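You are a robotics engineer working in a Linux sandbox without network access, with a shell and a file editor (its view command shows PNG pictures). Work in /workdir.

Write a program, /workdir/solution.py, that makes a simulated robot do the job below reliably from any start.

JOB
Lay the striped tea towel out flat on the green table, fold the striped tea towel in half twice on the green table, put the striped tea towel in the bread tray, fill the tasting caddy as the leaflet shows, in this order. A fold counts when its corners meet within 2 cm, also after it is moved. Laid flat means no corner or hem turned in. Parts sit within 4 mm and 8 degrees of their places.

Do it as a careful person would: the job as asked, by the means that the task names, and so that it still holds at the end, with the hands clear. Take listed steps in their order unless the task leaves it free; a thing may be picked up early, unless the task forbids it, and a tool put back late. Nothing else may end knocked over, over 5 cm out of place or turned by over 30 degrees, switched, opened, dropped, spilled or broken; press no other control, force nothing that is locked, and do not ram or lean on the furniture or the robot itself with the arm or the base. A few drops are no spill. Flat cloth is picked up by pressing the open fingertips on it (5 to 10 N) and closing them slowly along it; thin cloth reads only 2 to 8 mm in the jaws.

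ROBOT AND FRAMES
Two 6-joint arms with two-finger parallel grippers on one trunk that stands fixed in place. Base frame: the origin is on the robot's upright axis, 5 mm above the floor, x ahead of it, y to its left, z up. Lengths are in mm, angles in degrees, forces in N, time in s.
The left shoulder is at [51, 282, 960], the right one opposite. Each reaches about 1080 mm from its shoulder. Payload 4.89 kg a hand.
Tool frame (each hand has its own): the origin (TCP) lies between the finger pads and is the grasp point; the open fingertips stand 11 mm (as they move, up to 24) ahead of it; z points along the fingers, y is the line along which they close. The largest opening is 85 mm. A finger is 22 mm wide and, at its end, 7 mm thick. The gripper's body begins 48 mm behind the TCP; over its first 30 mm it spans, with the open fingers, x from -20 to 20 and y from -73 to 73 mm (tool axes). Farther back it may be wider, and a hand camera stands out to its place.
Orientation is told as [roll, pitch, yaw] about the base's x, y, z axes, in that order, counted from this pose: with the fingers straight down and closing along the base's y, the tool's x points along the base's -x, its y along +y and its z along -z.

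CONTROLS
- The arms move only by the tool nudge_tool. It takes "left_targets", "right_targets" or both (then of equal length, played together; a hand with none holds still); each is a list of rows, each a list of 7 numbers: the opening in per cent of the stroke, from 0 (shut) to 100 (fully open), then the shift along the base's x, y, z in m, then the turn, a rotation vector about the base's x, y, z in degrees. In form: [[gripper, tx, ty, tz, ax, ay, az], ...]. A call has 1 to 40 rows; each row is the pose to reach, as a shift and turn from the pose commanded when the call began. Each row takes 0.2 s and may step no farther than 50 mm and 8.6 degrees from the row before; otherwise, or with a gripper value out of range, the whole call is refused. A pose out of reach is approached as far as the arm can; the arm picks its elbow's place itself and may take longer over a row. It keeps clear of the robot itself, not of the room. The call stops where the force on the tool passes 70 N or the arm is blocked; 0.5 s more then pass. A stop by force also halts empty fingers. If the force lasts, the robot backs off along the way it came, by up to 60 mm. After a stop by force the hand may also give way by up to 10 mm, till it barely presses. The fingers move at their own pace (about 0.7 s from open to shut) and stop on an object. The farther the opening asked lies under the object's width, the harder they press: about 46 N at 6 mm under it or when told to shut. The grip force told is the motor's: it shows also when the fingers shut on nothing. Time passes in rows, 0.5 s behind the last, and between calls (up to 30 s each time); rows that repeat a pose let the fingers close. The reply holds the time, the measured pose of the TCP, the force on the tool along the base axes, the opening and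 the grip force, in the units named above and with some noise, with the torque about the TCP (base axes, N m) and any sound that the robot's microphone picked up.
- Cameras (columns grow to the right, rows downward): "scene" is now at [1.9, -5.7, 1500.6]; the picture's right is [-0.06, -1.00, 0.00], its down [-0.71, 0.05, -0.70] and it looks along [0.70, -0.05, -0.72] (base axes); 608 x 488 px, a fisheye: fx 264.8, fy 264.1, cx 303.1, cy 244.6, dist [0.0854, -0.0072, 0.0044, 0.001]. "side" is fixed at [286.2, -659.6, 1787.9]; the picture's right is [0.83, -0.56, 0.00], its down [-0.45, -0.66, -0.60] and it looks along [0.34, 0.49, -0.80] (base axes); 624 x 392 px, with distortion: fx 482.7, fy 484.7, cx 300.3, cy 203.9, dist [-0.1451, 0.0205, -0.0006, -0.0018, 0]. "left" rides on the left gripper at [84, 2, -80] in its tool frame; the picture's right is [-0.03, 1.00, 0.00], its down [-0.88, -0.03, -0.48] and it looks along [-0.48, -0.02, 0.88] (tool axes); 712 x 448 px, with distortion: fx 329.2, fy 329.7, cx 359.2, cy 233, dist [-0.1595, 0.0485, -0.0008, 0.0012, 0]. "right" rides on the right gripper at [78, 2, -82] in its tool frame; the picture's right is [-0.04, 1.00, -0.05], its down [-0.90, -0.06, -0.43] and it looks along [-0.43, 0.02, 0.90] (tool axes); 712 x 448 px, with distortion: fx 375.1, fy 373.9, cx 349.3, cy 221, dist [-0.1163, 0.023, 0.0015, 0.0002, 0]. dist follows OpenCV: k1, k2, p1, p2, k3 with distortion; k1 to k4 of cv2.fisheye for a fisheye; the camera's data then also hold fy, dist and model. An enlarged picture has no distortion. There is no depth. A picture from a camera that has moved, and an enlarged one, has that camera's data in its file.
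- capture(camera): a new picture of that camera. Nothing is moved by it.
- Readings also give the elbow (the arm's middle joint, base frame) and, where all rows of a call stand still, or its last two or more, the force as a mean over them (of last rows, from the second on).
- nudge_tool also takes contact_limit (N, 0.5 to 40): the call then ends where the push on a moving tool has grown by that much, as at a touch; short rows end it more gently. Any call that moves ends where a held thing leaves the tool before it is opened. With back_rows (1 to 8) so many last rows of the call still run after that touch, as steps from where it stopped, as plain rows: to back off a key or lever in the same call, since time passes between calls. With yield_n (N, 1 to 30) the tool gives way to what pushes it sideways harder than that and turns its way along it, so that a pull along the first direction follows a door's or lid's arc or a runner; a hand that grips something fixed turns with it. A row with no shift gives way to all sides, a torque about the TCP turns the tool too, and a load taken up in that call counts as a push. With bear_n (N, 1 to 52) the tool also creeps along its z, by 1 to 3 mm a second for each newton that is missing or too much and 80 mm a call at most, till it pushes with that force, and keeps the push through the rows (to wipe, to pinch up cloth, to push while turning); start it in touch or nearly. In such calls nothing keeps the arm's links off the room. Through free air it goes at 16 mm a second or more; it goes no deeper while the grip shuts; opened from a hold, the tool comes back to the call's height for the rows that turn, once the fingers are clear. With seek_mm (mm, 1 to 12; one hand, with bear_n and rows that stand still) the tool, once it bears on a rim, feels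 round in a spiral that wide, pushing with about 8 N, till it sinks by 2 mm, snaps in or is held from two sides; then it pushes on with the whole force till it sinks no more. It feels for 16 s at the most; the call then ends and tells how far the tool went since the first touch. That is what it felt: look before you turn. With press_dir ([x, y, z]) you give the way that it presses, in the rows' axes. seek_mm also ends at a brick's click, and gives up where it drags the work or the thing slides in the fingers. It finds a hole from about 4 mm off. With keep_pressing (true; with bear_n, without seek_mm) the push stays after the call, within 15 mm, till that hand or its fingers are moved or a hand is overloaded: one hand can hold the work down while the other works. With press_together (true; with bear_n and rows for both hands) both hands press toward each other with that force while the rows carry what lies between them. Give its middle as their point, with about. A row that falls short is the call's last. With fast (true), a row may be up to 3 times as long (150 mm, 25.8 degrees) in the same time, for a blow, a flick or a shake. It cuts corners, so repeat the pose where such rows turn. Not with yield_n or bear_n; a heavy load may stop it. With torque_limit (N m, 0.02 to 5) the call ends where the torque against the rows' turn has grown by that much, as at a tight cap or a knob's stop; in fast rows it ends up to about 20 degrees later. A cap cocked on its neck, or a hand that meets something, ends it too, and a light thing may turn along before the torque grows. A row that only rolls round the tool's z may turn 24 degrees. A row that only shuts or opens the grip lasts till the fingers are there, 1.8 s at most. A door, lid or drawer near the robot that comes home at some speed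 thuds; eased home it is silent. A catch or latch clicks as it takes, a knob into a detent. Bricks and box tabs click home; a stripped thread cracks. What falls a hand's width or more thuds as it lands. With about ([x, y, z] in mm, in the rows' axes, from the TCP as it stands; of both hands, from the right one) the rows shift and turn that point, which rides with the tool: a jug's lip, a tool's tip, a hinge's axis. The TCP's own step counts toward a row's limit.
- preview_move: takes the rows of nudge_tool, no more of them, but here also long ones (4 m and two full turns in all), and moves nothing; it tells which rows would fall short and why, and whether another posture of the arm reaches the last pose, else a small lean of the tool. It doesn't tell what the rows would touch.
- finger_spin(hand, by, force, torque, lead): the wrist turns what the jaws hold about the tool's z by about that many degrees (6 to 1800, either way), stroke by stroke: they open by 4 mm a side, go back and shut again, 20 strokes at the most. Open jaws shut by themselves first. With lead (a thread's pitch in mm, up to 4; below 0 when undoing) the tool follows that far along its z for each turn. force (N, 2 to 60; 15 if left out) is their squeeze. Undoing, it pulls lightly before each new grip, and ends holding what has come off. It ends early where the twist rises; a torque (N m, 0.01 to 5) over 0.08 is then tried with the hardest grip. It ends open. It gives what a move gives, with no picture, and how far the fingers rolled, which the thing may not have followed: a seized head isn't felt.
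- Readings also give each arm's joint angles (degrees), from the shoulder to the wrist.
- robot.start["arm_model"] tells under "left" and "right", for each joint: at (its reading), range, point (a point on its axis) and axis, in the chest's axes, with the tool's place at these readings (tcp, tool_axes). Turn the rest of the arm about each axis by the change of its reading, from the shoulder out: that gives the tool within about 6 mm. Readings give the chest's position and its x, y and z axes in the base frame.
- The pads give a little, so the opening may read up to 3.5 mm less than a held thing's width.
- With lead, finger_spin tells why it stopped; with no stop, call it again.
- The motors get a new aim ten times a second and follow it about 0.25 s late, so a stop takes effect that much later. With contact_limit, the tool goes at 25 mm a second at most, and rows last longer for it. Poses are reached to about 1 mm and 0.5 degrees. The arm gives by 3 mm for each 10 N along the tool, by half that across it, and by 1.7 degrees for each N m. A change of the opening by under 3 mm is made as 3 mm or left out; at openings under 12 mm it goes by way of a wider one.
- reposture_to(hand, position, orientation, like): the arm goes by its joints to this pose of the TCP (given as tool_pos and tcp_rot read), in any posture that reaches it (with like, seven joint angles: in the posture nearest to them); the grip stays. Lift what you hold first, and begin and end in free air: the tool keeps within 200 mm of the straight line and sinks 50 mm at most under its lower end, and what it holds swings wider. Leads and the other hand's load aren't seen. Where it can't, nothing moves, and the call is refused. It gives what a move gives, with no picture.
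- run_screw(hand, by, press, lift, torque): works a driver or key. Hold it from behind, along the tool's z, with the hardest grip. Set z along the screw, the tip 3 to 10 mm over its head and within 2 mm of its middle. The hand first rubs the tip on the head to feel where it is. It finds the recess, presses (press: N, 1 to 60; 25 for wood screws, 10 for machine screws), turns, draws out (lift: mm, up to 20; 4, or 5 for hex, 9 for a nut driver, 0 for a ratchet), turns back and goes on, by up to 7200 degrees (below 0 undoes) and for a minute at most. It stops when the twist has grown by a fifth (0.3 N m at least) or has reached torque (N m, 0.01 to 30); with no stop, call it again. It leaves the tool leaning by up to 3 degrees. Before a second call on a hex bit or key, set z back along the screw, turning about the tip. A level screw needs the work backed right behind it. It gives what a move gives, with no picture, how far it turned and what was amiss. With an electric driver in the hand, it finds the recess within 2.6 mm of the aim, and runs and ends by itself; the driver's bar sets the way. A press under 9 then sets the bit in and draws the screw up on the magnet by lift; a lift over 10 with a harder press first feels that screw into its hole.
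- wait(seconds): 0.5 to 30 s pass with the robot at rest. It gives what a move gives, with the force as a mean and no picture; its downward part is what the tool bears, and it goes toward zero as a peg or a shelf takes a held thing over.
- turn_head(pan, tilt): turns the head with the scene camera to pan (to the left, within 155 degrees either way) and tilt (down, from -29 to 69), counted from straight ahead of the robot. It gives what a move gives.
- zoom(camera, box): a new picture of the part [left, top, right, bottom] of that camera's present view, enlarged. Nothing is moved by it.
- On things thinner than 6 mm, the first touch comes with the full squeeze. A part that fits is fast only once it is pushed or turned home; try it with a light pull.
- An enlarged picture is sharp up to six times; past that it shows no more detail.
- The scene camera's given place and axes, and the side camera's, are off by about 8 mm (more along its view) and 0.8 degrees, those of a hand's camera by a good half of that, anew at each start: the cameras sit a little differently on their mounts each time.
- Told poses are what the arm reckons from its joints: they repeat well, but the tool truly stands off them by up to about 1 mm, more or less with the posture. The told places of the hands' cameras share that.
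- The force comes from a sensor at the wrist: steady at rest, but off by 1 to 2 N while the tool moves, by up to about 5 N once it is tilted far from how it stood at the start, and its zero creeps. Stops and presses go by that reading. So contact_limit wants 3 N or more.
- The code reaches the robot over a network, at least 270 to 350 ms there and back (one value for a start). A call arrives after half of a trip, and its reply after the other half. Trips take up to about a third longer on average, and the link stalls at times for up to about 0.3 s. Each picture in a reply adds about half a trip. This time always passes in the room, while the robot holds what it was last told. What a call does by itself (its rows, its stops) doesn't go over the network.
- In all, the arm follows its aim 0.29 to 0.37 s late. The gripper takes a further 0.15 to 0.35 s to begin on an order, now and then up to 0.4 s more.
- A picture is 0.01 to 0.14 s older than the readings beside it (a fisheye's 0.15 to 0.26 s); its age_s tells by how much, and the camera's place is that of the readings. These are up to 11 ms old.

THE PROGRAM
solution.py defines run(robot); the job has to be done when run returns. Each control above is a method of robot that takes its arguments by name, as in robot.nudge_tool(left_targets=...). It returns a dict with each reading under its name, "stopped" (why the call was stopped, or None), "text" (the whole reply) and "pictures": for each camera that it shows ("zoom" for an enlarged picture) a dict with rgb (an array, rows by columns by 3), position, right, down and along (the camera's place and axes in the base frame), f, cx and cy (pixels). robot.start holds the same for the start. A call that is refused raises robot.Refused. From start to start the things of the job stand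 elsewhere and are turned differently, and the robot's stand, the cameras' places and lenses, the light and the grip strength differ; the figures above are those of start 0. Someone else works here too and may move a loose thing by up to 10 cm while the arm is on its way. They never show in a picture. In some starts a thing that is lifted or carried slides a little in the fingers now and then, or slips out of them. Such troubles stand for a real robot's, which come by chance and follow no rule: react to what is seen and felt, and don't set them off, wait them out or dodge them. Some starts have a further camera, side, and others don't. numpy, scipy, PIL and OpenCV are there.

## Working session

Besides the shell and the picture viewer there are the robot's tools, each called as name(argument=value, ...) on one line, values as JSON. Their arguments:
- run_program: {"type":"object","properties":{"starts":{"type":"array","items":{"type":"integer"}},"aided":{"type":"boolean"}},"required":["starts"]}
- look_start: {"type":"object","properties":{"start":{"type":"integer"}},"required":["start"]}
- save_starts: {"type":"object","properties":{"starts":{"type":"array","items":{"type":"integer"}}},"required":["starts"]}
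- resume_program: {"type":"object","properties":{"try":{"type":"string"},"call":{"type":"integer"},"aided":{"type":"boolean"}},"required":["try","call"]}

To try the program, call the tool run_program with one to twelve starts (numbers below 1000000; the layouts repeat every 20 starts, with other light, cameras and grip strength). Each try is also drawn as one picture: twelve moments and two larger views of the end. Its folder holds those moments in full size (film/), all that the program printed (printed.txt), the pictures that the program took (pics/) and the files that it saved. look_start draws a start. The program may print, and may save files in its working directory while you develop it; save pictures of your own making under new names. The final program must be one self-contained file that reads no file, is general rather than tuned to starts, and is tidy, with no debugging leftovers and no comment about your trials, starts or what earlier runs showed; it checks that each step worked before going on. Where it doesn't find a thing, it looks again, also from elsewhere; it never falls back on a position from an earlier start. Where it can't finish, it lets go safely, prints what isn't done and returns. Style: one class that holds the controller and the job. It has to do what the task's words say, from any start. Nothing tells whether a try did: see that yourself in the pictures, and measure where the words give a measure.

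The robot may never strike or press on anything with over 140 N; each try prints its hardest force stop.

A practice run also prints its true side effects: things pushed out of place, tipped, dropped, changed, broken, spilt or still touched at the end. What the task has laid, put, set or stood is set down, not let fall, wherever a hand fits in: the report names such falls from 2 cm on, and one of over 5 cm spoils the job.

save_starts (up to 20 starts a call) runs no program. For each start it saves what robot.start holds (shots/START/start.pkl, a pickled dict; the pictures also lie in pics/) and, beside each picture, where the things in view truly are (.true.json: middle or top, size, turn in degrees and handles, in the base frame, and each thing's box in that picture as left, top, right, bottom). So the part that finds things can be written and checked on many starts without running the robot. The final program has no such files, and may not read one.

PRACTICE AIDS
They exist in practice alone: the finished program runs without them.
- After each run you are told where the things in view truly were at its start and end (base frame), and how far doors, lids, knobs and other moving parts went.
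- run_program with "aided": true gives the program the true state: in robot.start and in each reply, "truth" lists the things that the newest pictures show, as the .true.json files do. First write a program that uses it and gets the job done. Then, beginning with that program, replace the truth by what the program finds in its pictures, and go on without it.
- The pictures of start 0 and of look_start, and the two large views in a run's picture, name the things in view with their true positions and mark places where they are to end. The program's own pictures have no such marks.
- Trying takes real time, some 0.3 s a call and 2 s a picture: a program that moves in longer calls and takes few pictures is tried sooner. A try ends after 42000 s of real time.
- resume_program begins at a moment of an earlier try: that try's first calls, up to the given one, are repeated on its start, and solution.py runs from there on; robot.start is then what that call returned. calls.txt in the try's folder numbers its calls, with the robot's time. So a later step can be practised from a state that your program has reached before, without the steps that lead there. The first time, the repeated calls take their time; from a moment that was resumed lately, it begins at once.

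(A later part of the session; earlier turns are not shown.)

```bash
cd /workdir && cat src/a_head.py src/b_calib.py src/d_towel.py src/m_motion.py
```

```text
"""Lay a tea towel flat, fold it twice, put it in the bread tray and fill the tasting caddy.

Lengths are in mm and angles in degrees, in the base frame, unless a name says otherwise.
"""
import functools
import itertools

import cv2
import numpy as np
from scipy import ndimage, optimize
from scipy.spatial.transform import Rotation

HANDS = ("left", "right")
SIDE = {"left": 1.0, "right": -1.0}
OTHER = {"left": "right", "right": "left"}
UP = np.array([0.0, 0.0, 1.0])
FINGERS_DOWN = np.diag([-1.0, 1.0, -1.0])
CELL = 2.5
LEVELS = np.array([3.0, 26.0, 36.0, 56.0, 90.0, 130.0, 175.0, 240.0, 330.0])


class Trouble(Exception):
    """A step of the job could not be done."""


# ---------------------------------------------------------------- geometry

def unit(v):
    v = np.asarray(v, float)
    return v / max(np.linalg.norm(v), 1e-9)


def dist(a, b):
    return float(np.linalg.norm(np.asarray(a, float) - b))


def heading(angle):
    return np.array([np.cos(np.radians(angle)), np.sin(np.radians(angle))])


def bearing(v):
    return float(np.degrees(np.arctan2(v[1], v[0])))


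def across(v):
    return np.array([-v[1], v[0]])


def wrap(angle, period=360.0):
    return (angle + period / 2) % period - period / 2


def at(xy, z):
    """Points of the plane, put at a height."""
    xy = np.asarray(xy, float)[..., :2]
    return np.concatenate([xy, np.broadcast_to(z, xy.shape[:-1])[..., None]], axis=-1)


def turn(rotvec):
    return Rotation.from_rotvec(rotvec, degrees=True).as_matrix()


def turn_between(a, b):
    return Rotation.from_matrix(b @ a.T).as_rotvec(degrees=True)


def attitude(yaw=0.0, lean=0.0, toward=0.0):
    """Tool axes: fingers down and turned by yaw, then leant so that they point toward a bearing."""
    return turn(-lean * at(across(heading(toward)), 0.0)) @ turn(yaw * UP) @ FINGERS_DOWN


def tip_reach(opening):
    """How far the fingertips stand ahead of the TCP."""
    return float(np.interp(opening, [0, 35, 55, 70, 85], [24.0, 23.5, 20.5, 16.5, 11.0]))


@functools.lru_cache(64)
def finger_balls(opening):
    """Both fingers as balls (x, y, z, radius) in the tool frame."""
    half, tip = opening / 2, tip_reach(opening)
    shape = [(6, half + 4, tip - 5, 5.5), (5, half + 6, tip - 18, 7), (4, half + 9, tip - 32, 10),
             (0, half + 18, tip - 50, 18), (0, 38 + 0.18 * opening, -60, 22)]
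    return np.unique([(a * x, b * y, z, r) for x, y, z, r in shape for a in (1, -1) for b in (1, -1)], axis=0)


# ---------------------------------------------------------------- cameras

def project(view, points):
    """Pixels of base-frame points; points that the lens cannot see land far outside the picture."""
    q = (np.asarray(points, float) - view["origin"]) @ view["axes"].T
    depth = np.maximum(q[..., 2], 1e-6)
    x, y = q[..., 0] / depth, q[..., 1] / depth
    r2 = np.minimum(x * x + y * y, 1e4)
    k = view["dist"]
    if view["fisheye"]:
        r = np.sqrt(r2) + 1e-12
        t = np.arctan(r)
        gain = t * np.polyval([k[3], k[2], k[1], k[0], 1.0], t * t) / r
        u, v = x * gain, y * gain
    else:
        gain = np.polyval([k[4], k[1], k[0], 1.0], r2)
        u = x * gain + 2 * k[2] * x * y + k[3] * (r2 + 2 * x * x)
        v = y * gain + k[2] * (r2 + 2 * y * y) + 2 * k[3] * x * y
    pixels = np.stack([u, v], axis=-1) * view["focal"] + view["centre"]
    return np.where((r2 > (30.0 if view["fisheye"] else 3.0))[..., None], -1e4, pixels)


def rays(view, pixels):
    """Unit directions, in the base frame, of pixels."""
    pixels = np.asarray(pixels, float).reshape(-1, 1, 2)
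    lens = np.diag([*view["focal"], 1.0])
    lens[:2, 2] = view["centre"]
    if view["fisheye"]:
        flat = cv2.fisheye.undistortPoints(pixels, lens, view["dist"])
    else:
        flat = cv2.undistortPointsIter(pixels, lens, view["dist"], None, None, (cv2.TERM_CRITERIA_COUNT, 30, 0))
    directions = at(flat[:, 0], 1.0) @ view["axes"]
    return directions / np.linalg.norm(directions, axis=1, keepdims=True)


def make_view(picture, error=np.zeros(6)):
    """A picture with its camera model; error is the mount's shift and turn in the camera's axes."""
    axes = np.array([picture["right"], picture["down"], picture["along"]], float)
    return {"rgb": np.asarray(picture["rgb"], np.uint8),
            "origin": np.asarray(picture["position"], float) + error[:3] @ axes,
            "axes": turn(error[3:]) @ axes,
            "focal": np.array([picture["f"], picture.get("fy", picture["f"])], float),
            "centre": np.array([picture["cx"], picture["cy"]], float),
            "dist": np.asarray(picture.get("dist", np.zeros(5)), float),
            "fisheye": picture.get("model") == "fisheye"}


def sample(view, points, image=None):
    """What the picture shows at a 2-D array of base-frame points, and which of them it covers."""
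    image = view["rgb"] if image is None else image
    pixels = project(view, points).astype(np.float32)
    seen = np.all((pixels >= 0) & (pixels <= np.array(image.shape[1::-1]) - 1), axis=-1)
    if "hidden" in view:
        seen &= cv2.remap(view["hidden"], pixels, None, cv2.INTER_NEAREST) == 0
    return cv2.remap(image, pixels, None, cv2.INTER_LINEAR), seen


def grid(low, high, step=1.0):
    """Plane points of a map whose columns run along x and whose rows run along y."""
    return np.stack(np.meshgrid(np.arange(low[0], high[0], step), np.arange(low[1], high[1], step)), axis=-1)


def ball_gap(a, b):
    """The least distance between two sets of balls (x, y, z, radius)."""
    return float((np.linalg.norm(a[:, None, :3] - b[:, :3], axis=-1) - a[:, None, 3] - b[:, 3]).min())


def meet(origin_a, rays_a, origin_b, rays_b):
    """Where pairs of rays pass closest, and by how much they miss each other."""
    normal = np.cross(rays_a, rays_b)
    size = np.maximum(np.linalg.norm(normal, axis=-1, keepdims=True), 1e-6)
    between = origin_b - origin_a
    miss = np.sum(between * normal / size, axis=-1, keepdims=True)
    along = np.sum(np.cross(between, rays_b) * normal, axis=-1, keepdims=True) / size ** 2
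    return origin_a + along * rays_a + miss * normal / size / 2, miss[..., 0]


def on_plane(view, pixels, height):
    directions = rays(view, pixels)
    return (view["origin"] + directions * (height - view["origin"][2]) / directions[:, 2:])[:, :2]


def landmarks(view, height):
    """Pixels and descriptors of marks in a picture, taken from above so that all views of them agree."""
    middle = on_plane(view, view["centre"], height)[0]
    low, step = middle - 380, 0.7
    image, seen = sample(view, at(grid(low, middle + 380, step), height))
    grey = cv2.cvtColor(image, cv2.COLOR_RGB2GRAY)
    sift = cv2.SIFT_create(2500, contrastThreshold=0.008)
    keys = {key.pt: key for key in sift.detect(grey, cv2.erode(seen.astype(np.uint8), np.ones((15, 15))))}
    keys, descriptors = sift.compute(grey, [cv2.KeyPoint(*k.pt, k.size, 0, k.response, k.octave) for k in keys.values()])
    return project(view, at(low + step * np.array([key.pt for key in keys]), height)), descriptors


def calibrate(shots, height):
    """Mount errors that make the rays to common marks meet, and those marks; shots are (camera, picture)."""
    cameras = sorted({camera for camera, _ in shots})
    views = [make_view(picture) for _, picture in shots]
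    marks = [landmarks(view, height) for view in views]
    pairs = []
    for a, b in itertools.combinations(range(len(shots)), 2):
        found = [(m.queryIdx, m.trainIdx) for m, n in cv2.BFMatcher().knnMatch(marks[a][1], marks[b][1], k=2)
                 if m.distance < 0.75 * n.distance]
        if len(found) >= 5:
            ray_a, ray_b = (rays(views[i], marks[i][0][np.array(found)[:, k]]) for k, i in enumerate((a, b)))
            points, miss = meet(views[a]["origin"], ray_a, views[b]["origin"], ray_b)
            good = (abs(miss) < 25) & (abs(points[:, 2] - height) < 150)
            pairs.append((a, ray_a[good] @ views[a]["axes"].T, b, ray_b[good] @ views[b]["axes"].T))

    def crossings(errors):
        moved = [make_view(picture, errors.reshape(-1, 6)[cameras.index(camera)]) for camera, picture in shots]
        met = [meet(moved[a]["origin"], ray_a @ moved[a]["axes"], moved[b]["origin"], ray_b @ moved[b]["axes"])
               for a, ray_a, b, ray_b in pairs]
        return np.concatenate([m[0] for m in met]), np.concatenate([m[1] for m in met])

    spread = np.tile([5.0, 5.0, 7.0, 0.6, 0.6, 0.6], len(cameras))
    errors = np.zeros(len(spread))
    for scale in (5.0, 1.0, 0.4):
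        errors = optimize.least_squares(lambda e: np.r_[crossings(e)[1], 0.4 * e / spread], errors,
                                        loss="cauchy", f_scale=scale, x_scale=spread).x
    points, miss = crossings(errors)
    return dict(zip(cameras, errors.reshape(-1, 6))), points[abs(miss) < 0.7]


# ---------------------------------------------------------------- the towel in pictures

TOWEL_LENGTH, TOWEL_WIDTH = 415.0, 285.0
STRIPE_PITCH, STRIPE_WIDTH = 47.5, 13.0
NAP = 8.0
CORNER = 0.55
PINCH = 40.0
HIGH = 450.0


def tips(mask):
    """The convex points of an outline in a 1 mm map, as (point, bearing into the cloth, angle)."""
    line = ndimage.gaussian_filter1d(outline(mask), 1.5, axis=0, mode="wrap")
    back, on = (np.roll(line, shift, axis=0) - line for shift in (20, -20))
    first, second = (np.degrees(np.arctan2(v[:, 1], v[:, 0])) for v in (back, on))
    angle = (second - first) % 360
    peaks = np.flatnonzero((angle == ndimage.minimum_filter1d(angle, 25, mode="wrap")) & (angle < 168))
    return [(line[k], first[k] + angle[k] / 2, angle[k]) for k in peaks]


def match_corner(cloth, red, point, inward):
    """How well a tip looks like a true corner: likeness, point, bearings of its long and short hem, red hem."""
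    along, over = np.meshgrid(np.arange(-10.0, 38, 4), np.arange(-11.0, 58, 2))
    inside = (along > 0) & (over > 0)
    nearness = np.exp(-np.hypot(along, over) / 45)
    best = (0.0,)
    for red_hem, side, swing in itertools.product((True, False), (1, -1), range(-24, 25, 6)):
        stripe = inside & ((over if red_hem else -over) % STRIPE_PITCH < STRIPE_WIDTH)
        long, short = inward + swing - side * 45, inward + swing + side * 45
        apexes = point + grid((-4, -4), (5, 5), 2).reshape(-1, 2)
        spots = apexes[:, None] + (along[..., None] * heading(long) + over[..., None] * heading(short)).reshape(-1, 2)
        has_cloth, has_red = (cv2.remap(image, spots.astype(np.float32), None, cv2.INTER_LINEAR) for image in (cloth, red))
        likeness = 1.0
        for region, seen in ((along < 0, 1 - has_cloth), (over < 0, 1 - has_cloth), (stripe, has_red),
                             (inside & ~stripe, has_cloth * (1 - has_red))):
            weights = (region * nearness).ravel()
            likeness = likeness * (seen @ weights) / weights.sum()
        if likeness.max() >= best[0]:
            best = (float(likeness.max()), apexes[likeness.argmax()], long, short, red_hem)
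    return dict(zip(("likeness", "point", "long", "short", "red"), best))


def quadrangle(mask):
    """The corners of the four straight lines that an outline follows best."""
    line = outline(mask)
    corners = cv2.boxPoints(cv2.minAreaRect(line)).astype(float)
    for _ in range(2):
        sides = []
        for a, b in zip(corners, np.roll(corners, -1, axis=0)):
            along, off = placed(line - a, 0.0, -bearing(b - a)).T
            near = line[(abs(along / dist(a, b) - 0.5) < 0.45) & (abs(off) < 40)]
            sides.append(cv2.fitLine(near if len(near) > 5 else np.float32([a, b]), cv2.DIST_L1, 0, 0.01, 0.001)[:, 0])
        normals = [np.array([across(side[:2]) for side in pair]) for pair in zip(np.roll(sides, 1, axis=0), sides)]
        corners = np.array([np.linalg.lstsq(n, [n[0] @ a[2:], n[1] @ b[2:]], rcond=None)[0]
                            for n, a, b in zip(normals, np.roll(sides, 1, axis=0), sides)], float)
    return corners


class TeaTable:
    """The controller of both arms and the job."""

    def __init__(self, robot):
        self.robot = robot
        self.state = dict(robot.start)
        self.aim = {hand: self.pose(hand) for hand in HANDS}
        self.opening = {hand: min(self.gap(hand), 85.0) for hand in HANDS}
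        self.arm = {hand: self.measure_arm(hand) for hand in HANDS}
        self.mount = {camera: np.zeros(6) for camera in (*HANDS, "scene")}
        self.cells = grid((400, -800), (1350, 850), CELL)
        self.top = np.ones(self.cells.shape[:2], bool)
        self.floor = 750.0
        self.scale = 1.0
        self.parts = []
        self.grasp = {}

    # ------------------------------------------------------------ arms

    def pose(self, hand):
        axes = Rotation.from_euler("xyz", self.state[hand + "_tcp_rot"], degrees=True).as_matrix()
        return np.array(self.state[hand + "_tool_pos"], float), axes @ FINGERS_DOWN

    def gap(self, hand):
        return float(self.state[hand + "_finger_gap"])

    def force(self, hand):
        return np.array(self.state[hand + "_wrist_force"], float)

    def measure_arm(self, hand):
        """The arm's link lengths and the place of its camera."""
        model = self.robot.start["arm_model"][hand]
        point, axis = np.array(model["point"]), np.array(model["axis"])
        upper, lower = (np.linalg.norm(np.cross(point[a] - point[b], axis[1])) for a, b in ((1, 3), (3, 4)))
        position, axes = self.pose(hand)
        camera = self.robot.start["pictures"][hand]
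        return {"base": point[0] + self.state["chest position"], "upper": upper, "lower": lower,
                "offset": (point[5] - point[0]) @ axis[1],
                "wrist": abs((point[6] - point[5]) @ axis[5]),
                "tool": abs((point[5] - model["tcp"]) @ axis[6]),
                "camera": (np.array(camera["position"]) - 14 * np.array(camera["along"]) - position) @ axes}

    def play(self, rows, **options):
        """Send rows of (position, axes, opening) for one or both hands; tell whether they ran to the end."""
        count = len(next(iter(rows.values())))
        for first in range(0, count, 40):
            batch = {hand: rows[hand][first:first + 40] for hand in rows}
            targets = {hand + "_targets": [[float(np.clip(opening / 0.85, 0, 100)),
                                            *((position - self.aim[hand][0]) / 1000).tolist(),
                                            *turn_between(self.aim[hand][1], axes).tolist()]
                                           for position, axes, opening in batch[hand]] for hand in batch}
            self.state.update(self.robot.nudge_tool(**targets, **options))
            for hand in batch:
                position, axes, self.opening[hand] = batch[hand][-1]
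                reached, reached_axes = self.pose(hand)
                off = dist(position, reached) > 2.5 or np.linalg.norm(turn_between(axes, reached_axes)) > 1.5
                share = 1.0 if off or self.state["stopped"] else 0.3
                self.aim[hand] = (position + share * (reached - position),
                                  turn(share * turn_between(axes, reached_axes)) @ axes)
            if self.state["stopped"]:
                return False
        return True

    def move(self, paths, speed=220.0, settle=0, **options):
        """Lead hands together through equally many (position, axes, opening) waypoints; None keeps a value."""
        rows = {hand: [] for hand in paths}
        last = {hand: (*self.aim[hand], self.opening[hand]) for hand in paths}
        for waypoints in zip(*paths.values()):
            goal = {hand: tuple(old if new is None else new for old, new in zip(last[hand], waypoint))
                    for hand, waypoint in zip(paths, waypoints)}
            spin = {hand: turn_between(last[hand][1], goal[hand][1]) for hand in paths}
            count = int(max(max(dist(goal[hand][0], last[hand][0]) / (0.2 * speed),
                                np.linalg.norm(spin[hand]) / 8.0) for hand in paths)) + 1
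            for hand in paths:
                shift = goal[hand][0] - last[hand][0]
                rows[hand] += [(last[hand][0] + shift * k / count, turn(spin[hand] * k / count) @ last[hand][1],
                                goal[hand][2]) for k in range(1, count + 1)]
            last = goal
        return self.play({hand: rows[hand] + rows[hand][-1:] * settle for hand in rows}, **options)

    def wrist_joints(self, hand, position, axes):
        """The three wrist joints' places at a tool pose, from the tool inward."""
        arm = self.arm[hand]
        last = position - arm["tool"] * axes[:, 2]
        out = (last - arm["base"])[:2]
        swing = np.degrees(np.arcsin(np.clip(arm["offset"] / np.linalg.norm(out), -1, 1)))
        normal = at(across(heading(bearing(out) - swing)), 0.0)
        middle = last - arm["wrist"] * unit(np.cross(axes[:, 2], normal))
        return last, middle, middle - arm["offset"] * normal

    def slack(self, hand, position, axes):
        """How much farther the arm could stretch at a tool pose."""
        arm = self.arm[hand]
        return arm["upper"] + arm["lower"] - dist(self.wrist_joints(hand, position, axes)[2], arm["base"])

    def outward(self, hand, place):
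        """The bearing of a place from the arm's base."""
        return bearing(place[:2] - self.arm[hand]["base"][:2])

    def balls(self, hand, position, axes, opening):
        """Hand, wrist and the end of the forearm at a tool pose, as balls (x, y, z, radius)."""
        arm = self.arm[hand]
        tool = np.vstack([finger_balls(opening), [*arm["camera"], 27],
                          [(0, 0, -z, r) for z, r in ((75, 36), (115, 55), (160, 42), (200, 42), (248, 48))]])
        last, middle, first = self.wrist_joints(hand, position, axes)
        span = min(dist(first, arm["base"]), arm["upper"] + arm["lower"])
        inward = unit(arm["base"] - first)
        cosine = (span ** 2 + arm["lower"] ** 2 - arm["upper"] ** 2) / (2 * span * arm["lower"])
        forearm = cosine * inward + np.sqrt(max(1 - cosine ** 2, 0)) * unit(UP - inward[2] * inward)
        wrist = [(last + middle) / 2, middle, (middle + first) / 2, *(first + k * forearm for k in (0, 70, 140, 210))]
        return np.vstack([np.c_[position + tool[:, :3] @ axes.T, tool[:, 3]], np.c_[wrist, np.full(len(wrist), 50.0)]])

    def fingertips(self, place, height, axes, opening):
        """The waypoint that has the fingertips' lowest edge at this height over a place on the table."""
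        overhang = 11 * abs(axes[2, 0]) + (opening / 2 + 7) * abs(axes[2, 1])
        return at(place, self.floor + height + overhang) - tip_reach(opening) * axes[:, 2], axes, opening

    def travel(self, goals, height=130.0, **options):
        """Bring hands to waypoints by way of a height over the table, turning each wrist within its range."""
        paths = {}
        spins = {hand: self.wrist_yaw(hand, *goal[:2]) - self.wrist_yaw(hand, *self.aim[hand])
                 for hand, goal in goals.items()}
        shares = np.linspace(0, 1, 3 + int(max(map(abs, spins.values())) / 23))
        for hand, (position, axes, opening) in goals.items():
            start, start_axes = self.aim[hand]
            lifted, over = (at(p, max(p[2], self.floor + height)) for p in (start, position))
            tilt = turn_between(start_axes, turn(-spins[hand] * UP) @ axes)
            paths[hand] = []
            for share in shares:
                between = turn(share * spins[hand] * UP) @ turn(share * tilt) @ start_axes
                point = lifted + share * (over - lifted)
                while self.slack(hand, point, between) < 6:
                    point = point + 4 * unit(self.arm[hand]["base"] - point) * [1, 1, 0.2]
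                paths[hand].append((point, between, opening if share else None))
            paths[hand].append((position, None, None))
        return self.move(paths, **options) and self.arrived(goals)

    def arrived(self, goals):
        return all(dist(self.pose(hand)[0], goal[0]) < 4 for hand, goal in goals.items())

    def rest(self, hand):
        """A waypoint out of the way of the other arm and of the head's view."""
        return self.arm[hand]["base"] + [420, SIDE[hand] * 110, 110], attitude(), 85.0

    def look(self, camera, around=None):
        """A new view with the table's shade; with base-frame points given, one that is enlarged on them."""
        view = self.tinted(self.unmasked(camera, self.robot.capture(camera=camera)["pictures"][camera]))
        if around is None:
            return view
        pixels = np.clip(project(view, around), 0, view["rgb"].shape[1::-1])
        box = np.r_[np.floor(pixels.min(axis=0)), np.ceil(pixels.max(axis=0))].astype(int)
        if min(box[2:] - box[:2]) < 20:
            return view
        return self.tinted(self.unmasked(camera, self.robot.zoom(camera=camera, box=box.tolist())["pictures"]["zoom"]))

    def unmasked(self, camera, picture, pose=None):
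        """The view of a picture, without the parts that the camera's own fingers hide."""
        view = make_view(picture, self.mount[camera])
        if camera in HANDS:
            position, axes, opening = pose or (*self.pose(camera), self.gap(camera))
            view["hidden"] = np.zeros(view["rgb"].shape[:2], np.uint8)
            half, tip = opening / 2, tip_reach(opening)
            finger = [(13, half - 2, tip + 2), (13, half + 11, tip + 2), (14, half - 2, tip - 40), (15, half + 23, tip - 40)]
            links = finger[2:] + [(22, 5, -50), (22, 76, -50), (20, half + 35, tip - 48)]
            for shape, side in itertools.product((finger, links), (1, -1)):
                points = np.array([(a * x, side * y, z) for x, y, z in shape for a in (1, -1)]) @ axes.T + position
                pixels = project(view, points)
                cv2.fillConvexPoly(view["hidden"], cv2.convexHull(pixels[pixels[:, 0] > -1e3].astype(np.int32)), 1)
        return view

    def wrist_yaw(self, hand, position, axes):
        """The tool's yaw, counted without a jump over the range of the arm's last joint."""
        straight = self.straight(hand, position, axes)
        return straight + wrap(bearing([axes[1, 1] - axes[0, 0], -axes[1, 0] - axes[0, 1]]) - straight)

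    def straight(self, hand, position, axes):
        """The yaw at which the arm's last joint is in the middle of its range."""
        return self.outward(hand, self.wrist_joints(hand, position, axes)[2])
```

```bash
cd /workdir && cat src/n_survey.py src/p_parts.py src/q_cloth.py
```

```text
    # ------------------------------------------------------------ the table

    def tinted(self, view):
        """Add the table's shade, as this picture renders it, to a view."""
        image, seen = sample(view, at(self.cells[::3, ::3], self.floor))
        seen &= self.top[::3, ::3] & (image.max(axis=-1) > 45)
        return {**view, "table": table_shade(image[seen] if seen.sum() > 20 else view["rgb"])}

    def find_table(self, view):
        """The green top as a mask over the map's cells, and its near edge, from a view of all of it."""
        image, seen = sample(view, at(self.cells, self.floor))
        image = cv2.GaussianBlur(image, (0, 0), 1.5)
        shade = shades(image)
        seen = shrink(seen, 4) & (shade[..., 2] < np.median(shade[seen][:, 2]) + 0.05)
        tint = shade - table_shade(image[seen])
        pieces = blobs(shrink(seen & (np.hypot(tint[..., 1], tint[..., 2]) < 0.065) & (tint[..., 0] > -0.35), 3), 9000)
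        if not pieces:
            return False
        box = cv2.boxPoints(cv2.minAreaRect(np.vstack([outline(grow(piece, 3)) for piece in pieces])))
        self.top = cv2.fillConvexPoly(np.zeros(seen.shape, np.uint8), box.astype(np.int32), 1) > 0
        corners = self.cells[0, 0] + CELL * box
        right, left = sorted(sorted(corners, key=lambda p: p[0])[:2], key=lambda p: p[1])
        self.edge, self.ahead, self.breadth = (left + right) / 2, bearing(left - right) - 90, dist(left, right)
        return self.breadth > 500

    def spot(self, depth, left):
        """The point that lies so far behind the table's near edge and to the left of its middle."""
        return placed([depth, left], self.edge, self.ahead)

    def on_table(self, points):
        """The inverse of spot."""
        return placed(np.asarray(points)[..., :2] - self.edge, 0.0, -self.ahead)

    def cell_of(self, points):
        """Index of the map's cells at some points."""
        index = np.rint((np.asarray(points)[..., :2] - self.cells[0, 0]) / CELL).astype(int)
        index = np.clip(index, 0, np.array(self.top.shape[::-1]) - 1)
        return index[..., 1], index[..., 0]

    def vantage(self, hand, target, yaw, height, back=0.0, off=12.0):
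        """A waypoint whose camera, at a height, sees a target so many degrees off the vertical."""
        while True:
            axes = attitude(yaw, -back, yaw)
            camera = at(target - height * np.tan(np.radians(off)) * heading(yaw), self.floor + height)
            position = camera - axes @ self.arm[hand]["camera"] + 12 * UP
            if self.slack(hand, position, axes) > 8:
                return position, axes, 85.0
            if abs(wrap(yaw - self.outward(hand, target))) < 50 and back > -20:
                back, off = back - 3, off + 2
            else:
                target = target - 10 * heading(self.outward(hand, target))

    def survey(self):
        """Find the table, calibrate the hands' cameras over it and map what stands on it."""
        self.travel({hand: self.rest(hand) for hand in HANDS})
        for pan, tilt in ((0, 42), (8, 36), (-8, 48)):
            self.robot.turn_head(pan=pan, tilt=tilt)
            if self.find_table(self.look("scene", at([(520, 700), (520, -640), (1300, 0)], self.floor))):
                break
        else:
            raise Trouble("the green table was not found")
        side = self.breadth / 2
        tour = [((200, 150, 0, 400, 5), (200, 150 - side, 0, 400, 5)),
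                ((270, 60, -90, 380, 5), (270, 100 - side, 90, 360, 0)),
                ((300, 180, -45, 300, -10), (130, 160 - side, 20, 300, 0)),
                ((280, side - 190, 70, 400, 5), (280, 170 - side, -80, 360, 0)),
                ((370, 170, 0, 340, 8), (390, 160 - side, 0, 320, 8)),
                ((270, side - 180, -90, 400, 8), (270, 260 - side, 80, 360, 5))]
        shots, poses = [], []
        for stop in tour:
            self.travel({hand: self.vantage(hand, self.spot(depth, left), self.ahead + yaw, height, back)
                         for hand, (depth, left, yaw, height, back) in zip(HANDS, stop)}, settle=2)
            shots += [(hand, self.robot.capture(camera=hand)["pictures"][hand]) for hand in HANDS]
            poses += [(*self.pose(hand), self.gap(hand)) for hand in HANDS]
        mounts, marks = calibrate(shots, self.floor)
        if len(marks) < 50:
            raise Trouble("the cameras show too little to be calibrated")
        self.mount.update(mounts)
        self.floor = np.percentile(marks[:, 2], 4) - 0.5
        self.map_table([self.tinted(self.unmasked(*shot, pose)) for shot, pose in zip(shots, poses)])

    def bare_cells(self, views, points, height=0.0):
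        """Where any of the views sees the bare table, and where any of them sees at all."""
        bare, covered = np.zeros((2, *points.shape[:2]), bool)
        for view in views:
            image, seen = sample(view, at(points, self.floor + height), cv2.GaussianBlur(view["rgb"], (0, 0), 0.7))
            bare |= seen & is_table(shades(image) - view["table"])
            covered |= seen
        return bare, covered

    def map_table(self, views):
        """Fix the table's edges, the leaflet, the tray, the caddy and the parts from calibrated views."""
        over = [view for view in views if self.on_table(view["origin"])[0] > 70]
        bare = blobs(grow(shrink(self.bare_cells(over, self.cells)[0] & grow(self.top, 25), 3), 3))[0]
        depth, left = self.on_table(self.cells[bare]).T
        strips = np.arange(left.min() + 30, left.max() - 30, 20)
        front = [self.spot(depth[abs(left - s) < 10].min(), s) for s in strips]
        dx, dy, *point = cv2.fitLine(np.float32(front), cv2.DIST_L1, 0, 0.01, 0.001)[:, 0].astype(float)
        self.edge, self.ahead = np.array(point), wrap(bearing([dx, dy]) - 90, 180)
        depth, left = self.on_table(self.cells[bare]).T
        far, (right_end, left_end) = np.percentile(depth, 99.8), np.percentile(left, [0.2, 99.8])
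        self.edge, self.breadth = self.spot(0, (left_end + right_end) / 2), left_end - right_end
        depth, left = np.moveaxis(self.on_table(self.cells), -1, 0)
        self.top = (depth > 0) & (depth < far) & (abs(left) < self.breadth / 2)
        self.map_leaflet(self.top & ~self.bare_cells(views, self.cells)[0], depth > far - 60)
        self.touch_table(bare)
        low, high = self.cells[self.top].min(axis=0) - 30, self.cells[self.top].max(axis=0) + 30
        caddies = [c for c in (find_caddy(view, self.floor, low, high) for view in views)
                   if c is not None and not self.leaflet[self.cell_of(c[:2])]]
        trays = [t for t in (find_tray(view, self.floor, low, high) for view in views) if t is not None]
        if not caddies or not trays:
            raise Trouble("the caddy or the tray was not found")
        self.caddy = min(caddies, key=lambda c: sum(dist(c[:2], other[:2]) for other in caddies))
        self.tray = min(trays, key=lambda t: sum(dist(t[0], other[0]) for other in trays))
        self.scale = float(np.median([caddy[3] for caddy in caddies]))
        self.note_parts(views)

    def map_leaflet(self, taken, rear):
        """The height of the leaflet, which leans back from its foot at the rear of the table."""
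        self.leaflet = np.zeros(taken.shape)
        for piece in blobs(shrink(taken | ~self.top, 16) & self.top, 1500):
            if (piece & rear).sum() > 1000:
                depth, left = self.on_table(self.cells[grow(piece, 16) & self.top]).T
                strips = np.arange(left.min() + 40, left.max() - 40, 10)
                foot = np.float32([(s, depth[abs(left - s) < 5].min()) for s in strips])
                dx, dy, x, y = cv2.fitLine(foot, cv2.DIST_L1, 0, 0.01, 0.001)[:, 0]
                span = left.min() - 15, left.max() + 15
                depth, left = np.moveaxis(self.on_table(self.cells), -1, 0)
                behind = depth - y - (left - x) * dy / dx
                self.leaflet = np.clip(12 + 2.2 * behind, 0, 320) * (behind > 0) * (left > span[0]) * (left < span[1])
                return

    def touch_table(self, bare):
        """Feel the table's height with shut fingers, at a bare place."""
        room = ndimage.distance_transform_edt(bare & self.top)
        room[np.linalg.norm(self.cells - self.arm["left"]["base"][:2], axis=-1) > 860] = 0
        place = self.cells[np.unravel_index(room.argmax(), room.shape)]
        self.travel({"left": self.fingertips(place, 12, attitude(), 0.0), "right": self.rest("right")}, settle=2)
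        idle = self.force("left")[2]
        if not self.move({"left": [self.fingertips(place, -10, attitude(), 0.0)]}, speed=8, contact_limit=4):
            self.floor = self.pose("left")[0][2] - tip_reach(0) + 0.05 * (self.force("left")[2] - idle)
        self.travel({"left": self.rest("left")})

    def sightings(self, views, low, high):
        """The parts that some views show standing on the green table, the clearest first."""
        groups = []
        for view in views:
            for kind, place, clarity in find_parts(view, self.floor, low, high, self.scale):
                if self.top[self.cell_of(place)] and not self.leaflet[self.cell_of(place)]:
                    group = next((g for g in groups if g[0][0] == kind and dist(g[0][1], place) < 8), None)
                    if group is None:
                        groups.append([(kind, place, clarity)])
                    else:
                        group.append((kind, place, clarity))
        parts = []
        for group in sorted(groups, key=lambda g: -sum(clarity ** 6 for _, _, clarity in g)):
            place = np.median([place for _, place, _ in group], axis=0)
            if max(clarity for _, _, clarity in group) > 0.8 and all(dist(place, p["place"]) > 33 for p in parts):
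                parts.append({"kind": group[0][0], "place": place})
        return parts

    def note_parts(self, views):
        """Bring the list of parts up to date with what the views show."""
        low, high = self.cells[self.top].min(axis=0) - 30, self.cells[self.top].max(axis=0) + 30
        seen = self.sightings(views, low, high)
        for old in self.parts:
            gone = self.bare_cells(views, old["place"] + grid((-8, -8), (9, 9), 4))[0].mean() > 0.5
            if not gone and all(dist(old["place"], part["place"]) > 30 for part in seen):
                seen.append(old)
        self.parts = [part for kind in PART_HEIGHT
                      for part in [p for p in seen if p["kind"] == kind][:3 if kind == "pot" else 1]]

    def covers(self, middle, angle, length, width):
        """The map's cells under a rectangle."""
        return np.all(abs(placed(self.cells - middle, 0.0, -angle)) < [length / 2, width / 2], axis=-1)

    def relief(self, parts, tray=True):
        """Heights of what stands on the table; the neighbouring tables count as full."""
        depth, left = np.moveaxis(self.on_table(self.cells), -1, 0)
        beside = abs(left) - self.breadth / 2
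        heights = np.maximum(self.leaflet, (beside > 15) * np.where(depth > 190, 170.0, 33.0 * (depth > 0)))
        if tray:
            heights[self.covers(*self.tray)] = TRAY_HEIGHT + 4
        heights[self.covers(self.caddy[:2], self.caddy[2], 177 * self.scale, 130 * self.scale)] = 25
        for part in parts:
            heights[np.linalg.norm(self.cells - part["place"], axis=-1) < 18.5 * self.scale] = 54 + part.get("foot", 0)
        return heights

    def room_map(self, heights):
        """For each of the LEVELS, the distance from each cell to anything that reaches above that level."""
        return np.array([CELL * cv2.distanceTransform((heights <= level).astype(np.uint8), cv2.DIST_L2, 5)
                         .clip(0, 400) for level in LEVELS])

    def clearance(self, room, balls):
        """The least sideways distance from some balls to what stands around them."""
        bottom = balls[:, 2] - 0.75 * balls[:, 3] - self.floor
        level = np.clip(np.searchsorted(LEVELS, bottom) - 1, 0, len(LEVELS) - 1)
        return float((room[(level, *self.cell_of(balls))] - balls[:, 3]).min())

    # ------------------------------------------------------------ jars and pots

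    def part_grip(self, part, foot, axes, opening, lift=0.0, place=None):
        """The waypoint at which the pads lie on the upper half of a part."""
        place = part["place"] if place is None else place
        pads = at(place, self.floor + foot + lift + PART_HEIGHT[part["kind"]] * self.scale - 10)
        return pads - 10 * axes[:, 2], axes, opening

    def plan_carry(self, part, goal, foot, extra=0.0):
        """The hand and its axes for taking a part and for setting it down upright, with room at both ends."""
        room = self.room_map(np.maximum(self.relief([p for p in self.parts if p is not part]), extra))
        width, plans = 36 * self.scale, []
        for hand, lean in itertools.product(("right", "left"), (0, 10, -10, 18, -18, 25, -25, -32, -38)):
            ends = []
            for place, level, opening, wish in ((part["place"], part.get("foot", 0), width + 14, 12),
                                                (goal, foot, width + 8, 7)):
                choices = [(-1e3, None)]
                for spin in range(-150, 151, 10) if lean >= 0 else (*range(110, 171, 10), *range(-170, -109, 10)):
                    yaw = self.outward(hand, place) + SIDE[hand] * 9 + spin
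                    grip = self.part_grip(part, level, attitude(yaw, lean, yaw), opening, place=place)
                    if min(self.slack(hand, grip[0] + lift * UP, grip[1]) for lift in (0, 90)) > 6:
                        free = self.clearance(room, self.balls(hand, *grip))
                        choices.append((min(free - wish, 0) - 0.02 * abs(spin), grip[1]))
                ends.append(max(choices, key=lambda choice: choice[0]))
            plans.append((ends[0][0] + ends[1][0] - 0.15 * abs(lean), hand, ends[0][1], ends[1][1]))
            if plans[-1][0] > -3:
                break
        merit, *plan = max(plans, key=lambda p: p[0])
        if merit < -100:
            raise Trouble(f"the {part['kind']} part is out of reach")
        return plan

    def spot_part(self, hand, part, reach):
        """Look for a part within some reach of its place and note where it stands; tell how far that is off."""
        old = part["place"]
        view = self.look(hand)
        others = [p["place"] for p in self.parts if p is not part]
        found = [p["place"] for p in self.sightings([view], old - reach - 45, old + reach + 45)
                 if p["kind"] == part["kind"] and all(dist(p["place"], other) > 25 for other in others)]
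        if not found:
            return None
        part["place"] = centre_part([view], part["kind"], found[0], self.floor + part.get("foot", 0), self.scale)[0]
        return dist(old, part["place"])

    def swing(self, hand, goal, height=130.0, **options):
        """Travel with one hand, turning the wrist the way that keeps it within its range; the other hand rests."""
        if dist(self.aim[OTHER[hand]][0], self.rest(OTHER[hand])[0]) > 20:
            self.travel({OTHER[hand]: self.rest(OTHER[hand])})
        return self.travel({hand: goal}, height, **options)

    def take_part(self, part, goal, foot, extra):
        """Find a part anew, grip it and lift it; tell the hand and its axes for setting it down, or None."""
        for yaw, height in ((0, 270), (50, 340), (-50, 380)):
            hand = "right" if self.on_table(part["place"])[1] < 100 else "left"
            self.swing(hand, self.vantage(hand, part["place"], self.outward(hand, part["place"]) + yaw, height, 5),
                       settle=1)
            if self.spot_part(hand, part, 130) is not None:
                break
        else:
            return None
        width = 36 * self.scale
        hand, axes, end_axes = self.plan_carry(part, goal, foot, extra)
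        level = part.get("foot", 0)
        if not self.swing(hand, self.part_grip(part, level, axes, width + 14, 42), settle=1):
            return None
        shift = self.spot_part(hand, part, 15)
        if shift is None or shift > 8:
            return None
        grip = self.part_grip(part, level, axes, width + 14)
        if self.move({hand: [self.part_grip(part, level, axes, width + 14, 30), grip]}, speed=50, contact_limit=6):
            self.move({hand: [(None, None, width - 7)]}, settle=2)
            if abs(self.gap(hand) - width) < 4.5 and self.state[hand + "_gripper_force"] > 5:
                return hand, end_axes
            self.move({hand: [(None, None, width + 14)]})
        self.move({hand: [(grip[0] + 70 * UP, None, None)]})
        return None

    def holds_part(self, hand):
        return self.gap(hand) > 36 * self.scale - 5

    def carry_part(self, part, goal, foot=0.0, extra=0.0):
        """Move a part to a place on the table, or into a socket whose floor is at foot; tell whether it got there."""
        taken = self.take_part(part, goal, foot, extra)
        if taken is None:
            return False
        hand, axes = taken
        start = part["place"]
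        rim = SOCKET_HEIGHT * self.scale - foot if foot else 0.0
        there = self.swing(hand, self.part_grip(part, foot, axes, None, rim + 8, goal), 125, speed=160, settle=1)
        if not self.holds_part(hand):
            part.update(place=self.pose(hand)[0][:2], foot=0.0)
            return False
        if not there:
            goal, foot, axes = start, part.get("foot", 0), self.aim[hand][1]
            self.swing(hand, self.part_grip(part, foot, axes, None, 20, goal), 125, speed=160)
        self.move({hand: [self.part_grip(part, foot, axes, None, -6, goal)]}, speed=15, contact_limit=5)
        self.move({hand: [(None, None, 36 * self.scale + 8)]}, settle=1)
        self.move({hand: [(self.aim[hand][0] + 60 * UP, None, None)]}, speed=120)
        part.update(place=np.array(goal), foot=foot)
        return there

    # ------------------------------------------------------------ handling cloth
    # A "hold" is the fingertips' x, y and height over the table, the yaw, and the lean as a plane vector.

    def waypoint(self, hold, opening):
        return self.fingertips(hold[:2], hold[2], attitude(hold[3], np.hypot(*hold[4:]), bearing(hold[4:])), opening)

    def hold(self, hand):
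        """The hold that a hand has now."""
        position, axes = self.aim[hand]
        tip = position + tip_reach(self.opening[hand]) * axes[:, 2]
        height = position[2] - self.fingertips(tip, 0.0, axes, self.opening[hand])[0][2]
        lean = np.degrees(np.arccos(min(-axes[2, 2], 1.0))) * unit(axes[:2, 2])
        return np.array([*tip[:2], height, self.wrist_yaw(hand, position, axes), *lean])

    def ease(self, holds, before, ground):
        """Lean the hands, near to what the holds wish, so that they reach and keep off each other and the things."""
        def leant(leans):
            return {hand: np.r_[holds[hand][:4], lean] for hand, lean in zip(holds, leans.reshape(-1, 2))}

        def faults(leans):
            poses = {hand: (*self.aim[hand], self.opening[hand]) for hand in HANDS}
            poses.update({hand: self.waypoint(hold, self.opening[hand]) for hand, hold in leant(leans).items()})
            balls = {hand: self.balls(hand, *poses[hand]) for hand in HANDS}
            short = [22 - ball_gap(*balls.values())]
            for hand in holds:
                bulk = balls[hand][balls[hand][:, 3] > 20]
                short += [2 * (14 - self.slack(hand, *poses[hand][:2])),
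                          10 - (bulk[:, 2] - bulk[:, 3] - self.floor - ground[self.cell_of(bulk)]).min()]
            return np.r_[np.maximum(short, 0), 0.15 * (leans - wish), 0.15 * (leans - start)]

        wish, start = (np.concatenate([source[hand][4:] for hand in holds]) for source in (holds, before))
        return leant(optimize.least_squares(faults, start + 0.1, xtol=1e-3, ftol=1e-3, max_nfev=25).x)

    def lead(self, tracks, **options):
        """Lead the fingertips through equally many holds; tell whether they got to the last."""
        ground = cv2.dilate(self.relief(self.parts), disc(30 / CELL))
        ground[self.on_table(self.cells)[..., 0] < -45] = -500
        last = eased = {hand: self.hold(hand) for hand in tracks}
        paths = {hand: [] for hand in tracks}
        for holds in zip(*tracks.values()):
            change = {hand: np.asarray(hold) - last[hand] for hand, hold in zip(tracks, holds)}
            count = 1 + int(max(max(np.linalg.norm(c[:3]) / 80, abs(c[3]) / 15) for c in change.values()))
            for _ in range(count):
                last = {hand: last[hand] + change[hand] / count for hand in tracks}
                eased = self.ease(last, eased, ground)
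                for hand in tracks:
                    paths[hand].append(self.waypoint(eased[hand], self.opening[hand]))
        return self.move(paths, **options) and self.arrived({hand: path[-1] for hand, path in paths.items()})

    def pinch_choices(self, hand, place, yaw, strict, room):
        """The holds in which a hand can pinch at a place, as (cost, hold, balls), the best first."""
        choices = []
        for spin, lean in itertools.product(range(-180, 180, 15), (0, 12, -12, 22, -22, 30, -30, -38)):
            pose = self.fingertips(place, 2.0, attitude(yaw + spin, lean, yaw + spin), PINCH)
            turned = self.wrist_yaw(hand, *pose[:2])
            if self.slack(hand, pose[0] + 50 * UP, pose[1]) > 8 and abs(turned - self.straight(hand, *pose[:2])) < 155:
                balls = self.balls(hand, *pose)
                free = self.clearance(room, balls)
                if free > 2:
                    cost = strict * abs(wrap(spin, 180)) + 0.05 * abs(spin) + 0.7 * abs(lean) + 3 * max(12 - free, 0)
                    choices.append((cost, np.array([*place, 0.0, turned, *lean * heading(turned)]), balls))
        return sorted(choices, key=lambda choice: choice[0])

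    def plan_pinch(self, spots, hands=HANDS, strict=0.3):
        """Hands and holds, in the order of one or two (place, yaw) spots, for pinching there; or None."""
        room, plans = self.room_map(self.relief(self.parts)), []
        for order in itertools.permutations(hands, len(spots)):
            crossed = -sum(SIDE[hand] * self.on_table(place)[1] for hand, (place, _) in zip(order, spots))
            if crossed > 60 and len(spots) > 1:
                continue
            choices = [self.pinch_choices(hand, *spot, strict, room) for hand, spot in zip(order, spots)]
            if len(spots) == 1:
                other = OTHER[order[0]]
                pose = (*self.aim[other], 0.0) if self.has_cloth(other) else self.rest(other)
                choices.append([(0.0, None, self.balls(other, *pose))])
            for pick in sorted(itertools.product(*choices), key=lambda p: p[0][0] + p[1][0]):
                if ball_gap(pick[0][2], pick[1][2]) > 16:
                    plans.append((pick[0][0] + pick[1][0] + 0.2 * crossed,
                                  {hand: choice[1] for hand, choice in zip(order, pick)}))
                    break
        return min(plans, key=lambda plan: plan[0], default=(0, None))[1]

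    def has_cloth(self, hand):
        return self.opening[hand] == 0 and self.gap(hand) > 0.8

    def pinch(self, holds):
        """From above, press the open fingertips on the cloth and close them; tell whether all have hold of it."""
        paths = {hand: [self.waypoint(hold + [0, 0, height, 0, 0, 0], PINCH) for height in (50, 14)]
                 for hand, hold in holds.items()}
        self.move(paths, speed=120)
        if not self.arrived({hand: path[-1] for hand, path in paths.items()}):
            return False
        self.play({hand: [(*self.aim[hand], PINCH)] * 6 + [(*self.aim[hand], 0.0)] * 2 for hand in holds},
                  bear_n=7, press_dir=[0, 0, -1])
        return all(self.has_cloth(hand) for hand in holds)

    def let_go(self, hands, opening=PINCH):
        """Open the fingers and take them up out of the cloth."""
        self.move({hand: [(None, None, opening)] for hand in hands}, settle=1)
        self.lead({hand: [self.hold(hand) + [0, 0, 90, 0, 0, 0]] for hand in hands}, speed=100)

    def hover(self, holds):
        """Bring open hands over their holds; a hand with nothing to do rests."""
        goals = {hand: self.rest(hand) for hand in HANDS if not self.has_cloth(hand)}
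        for hand, hold in holds.items():
            goals[hand] = self.waypoint(hold + [-10, 35 * SIDE[hand], 125, 0, 0, 0], PINCH)
        self.travel(goals, settle=1)

    def holders(self):
        return [hand for hand in HANDS if self.has_cloth(hand)]
```

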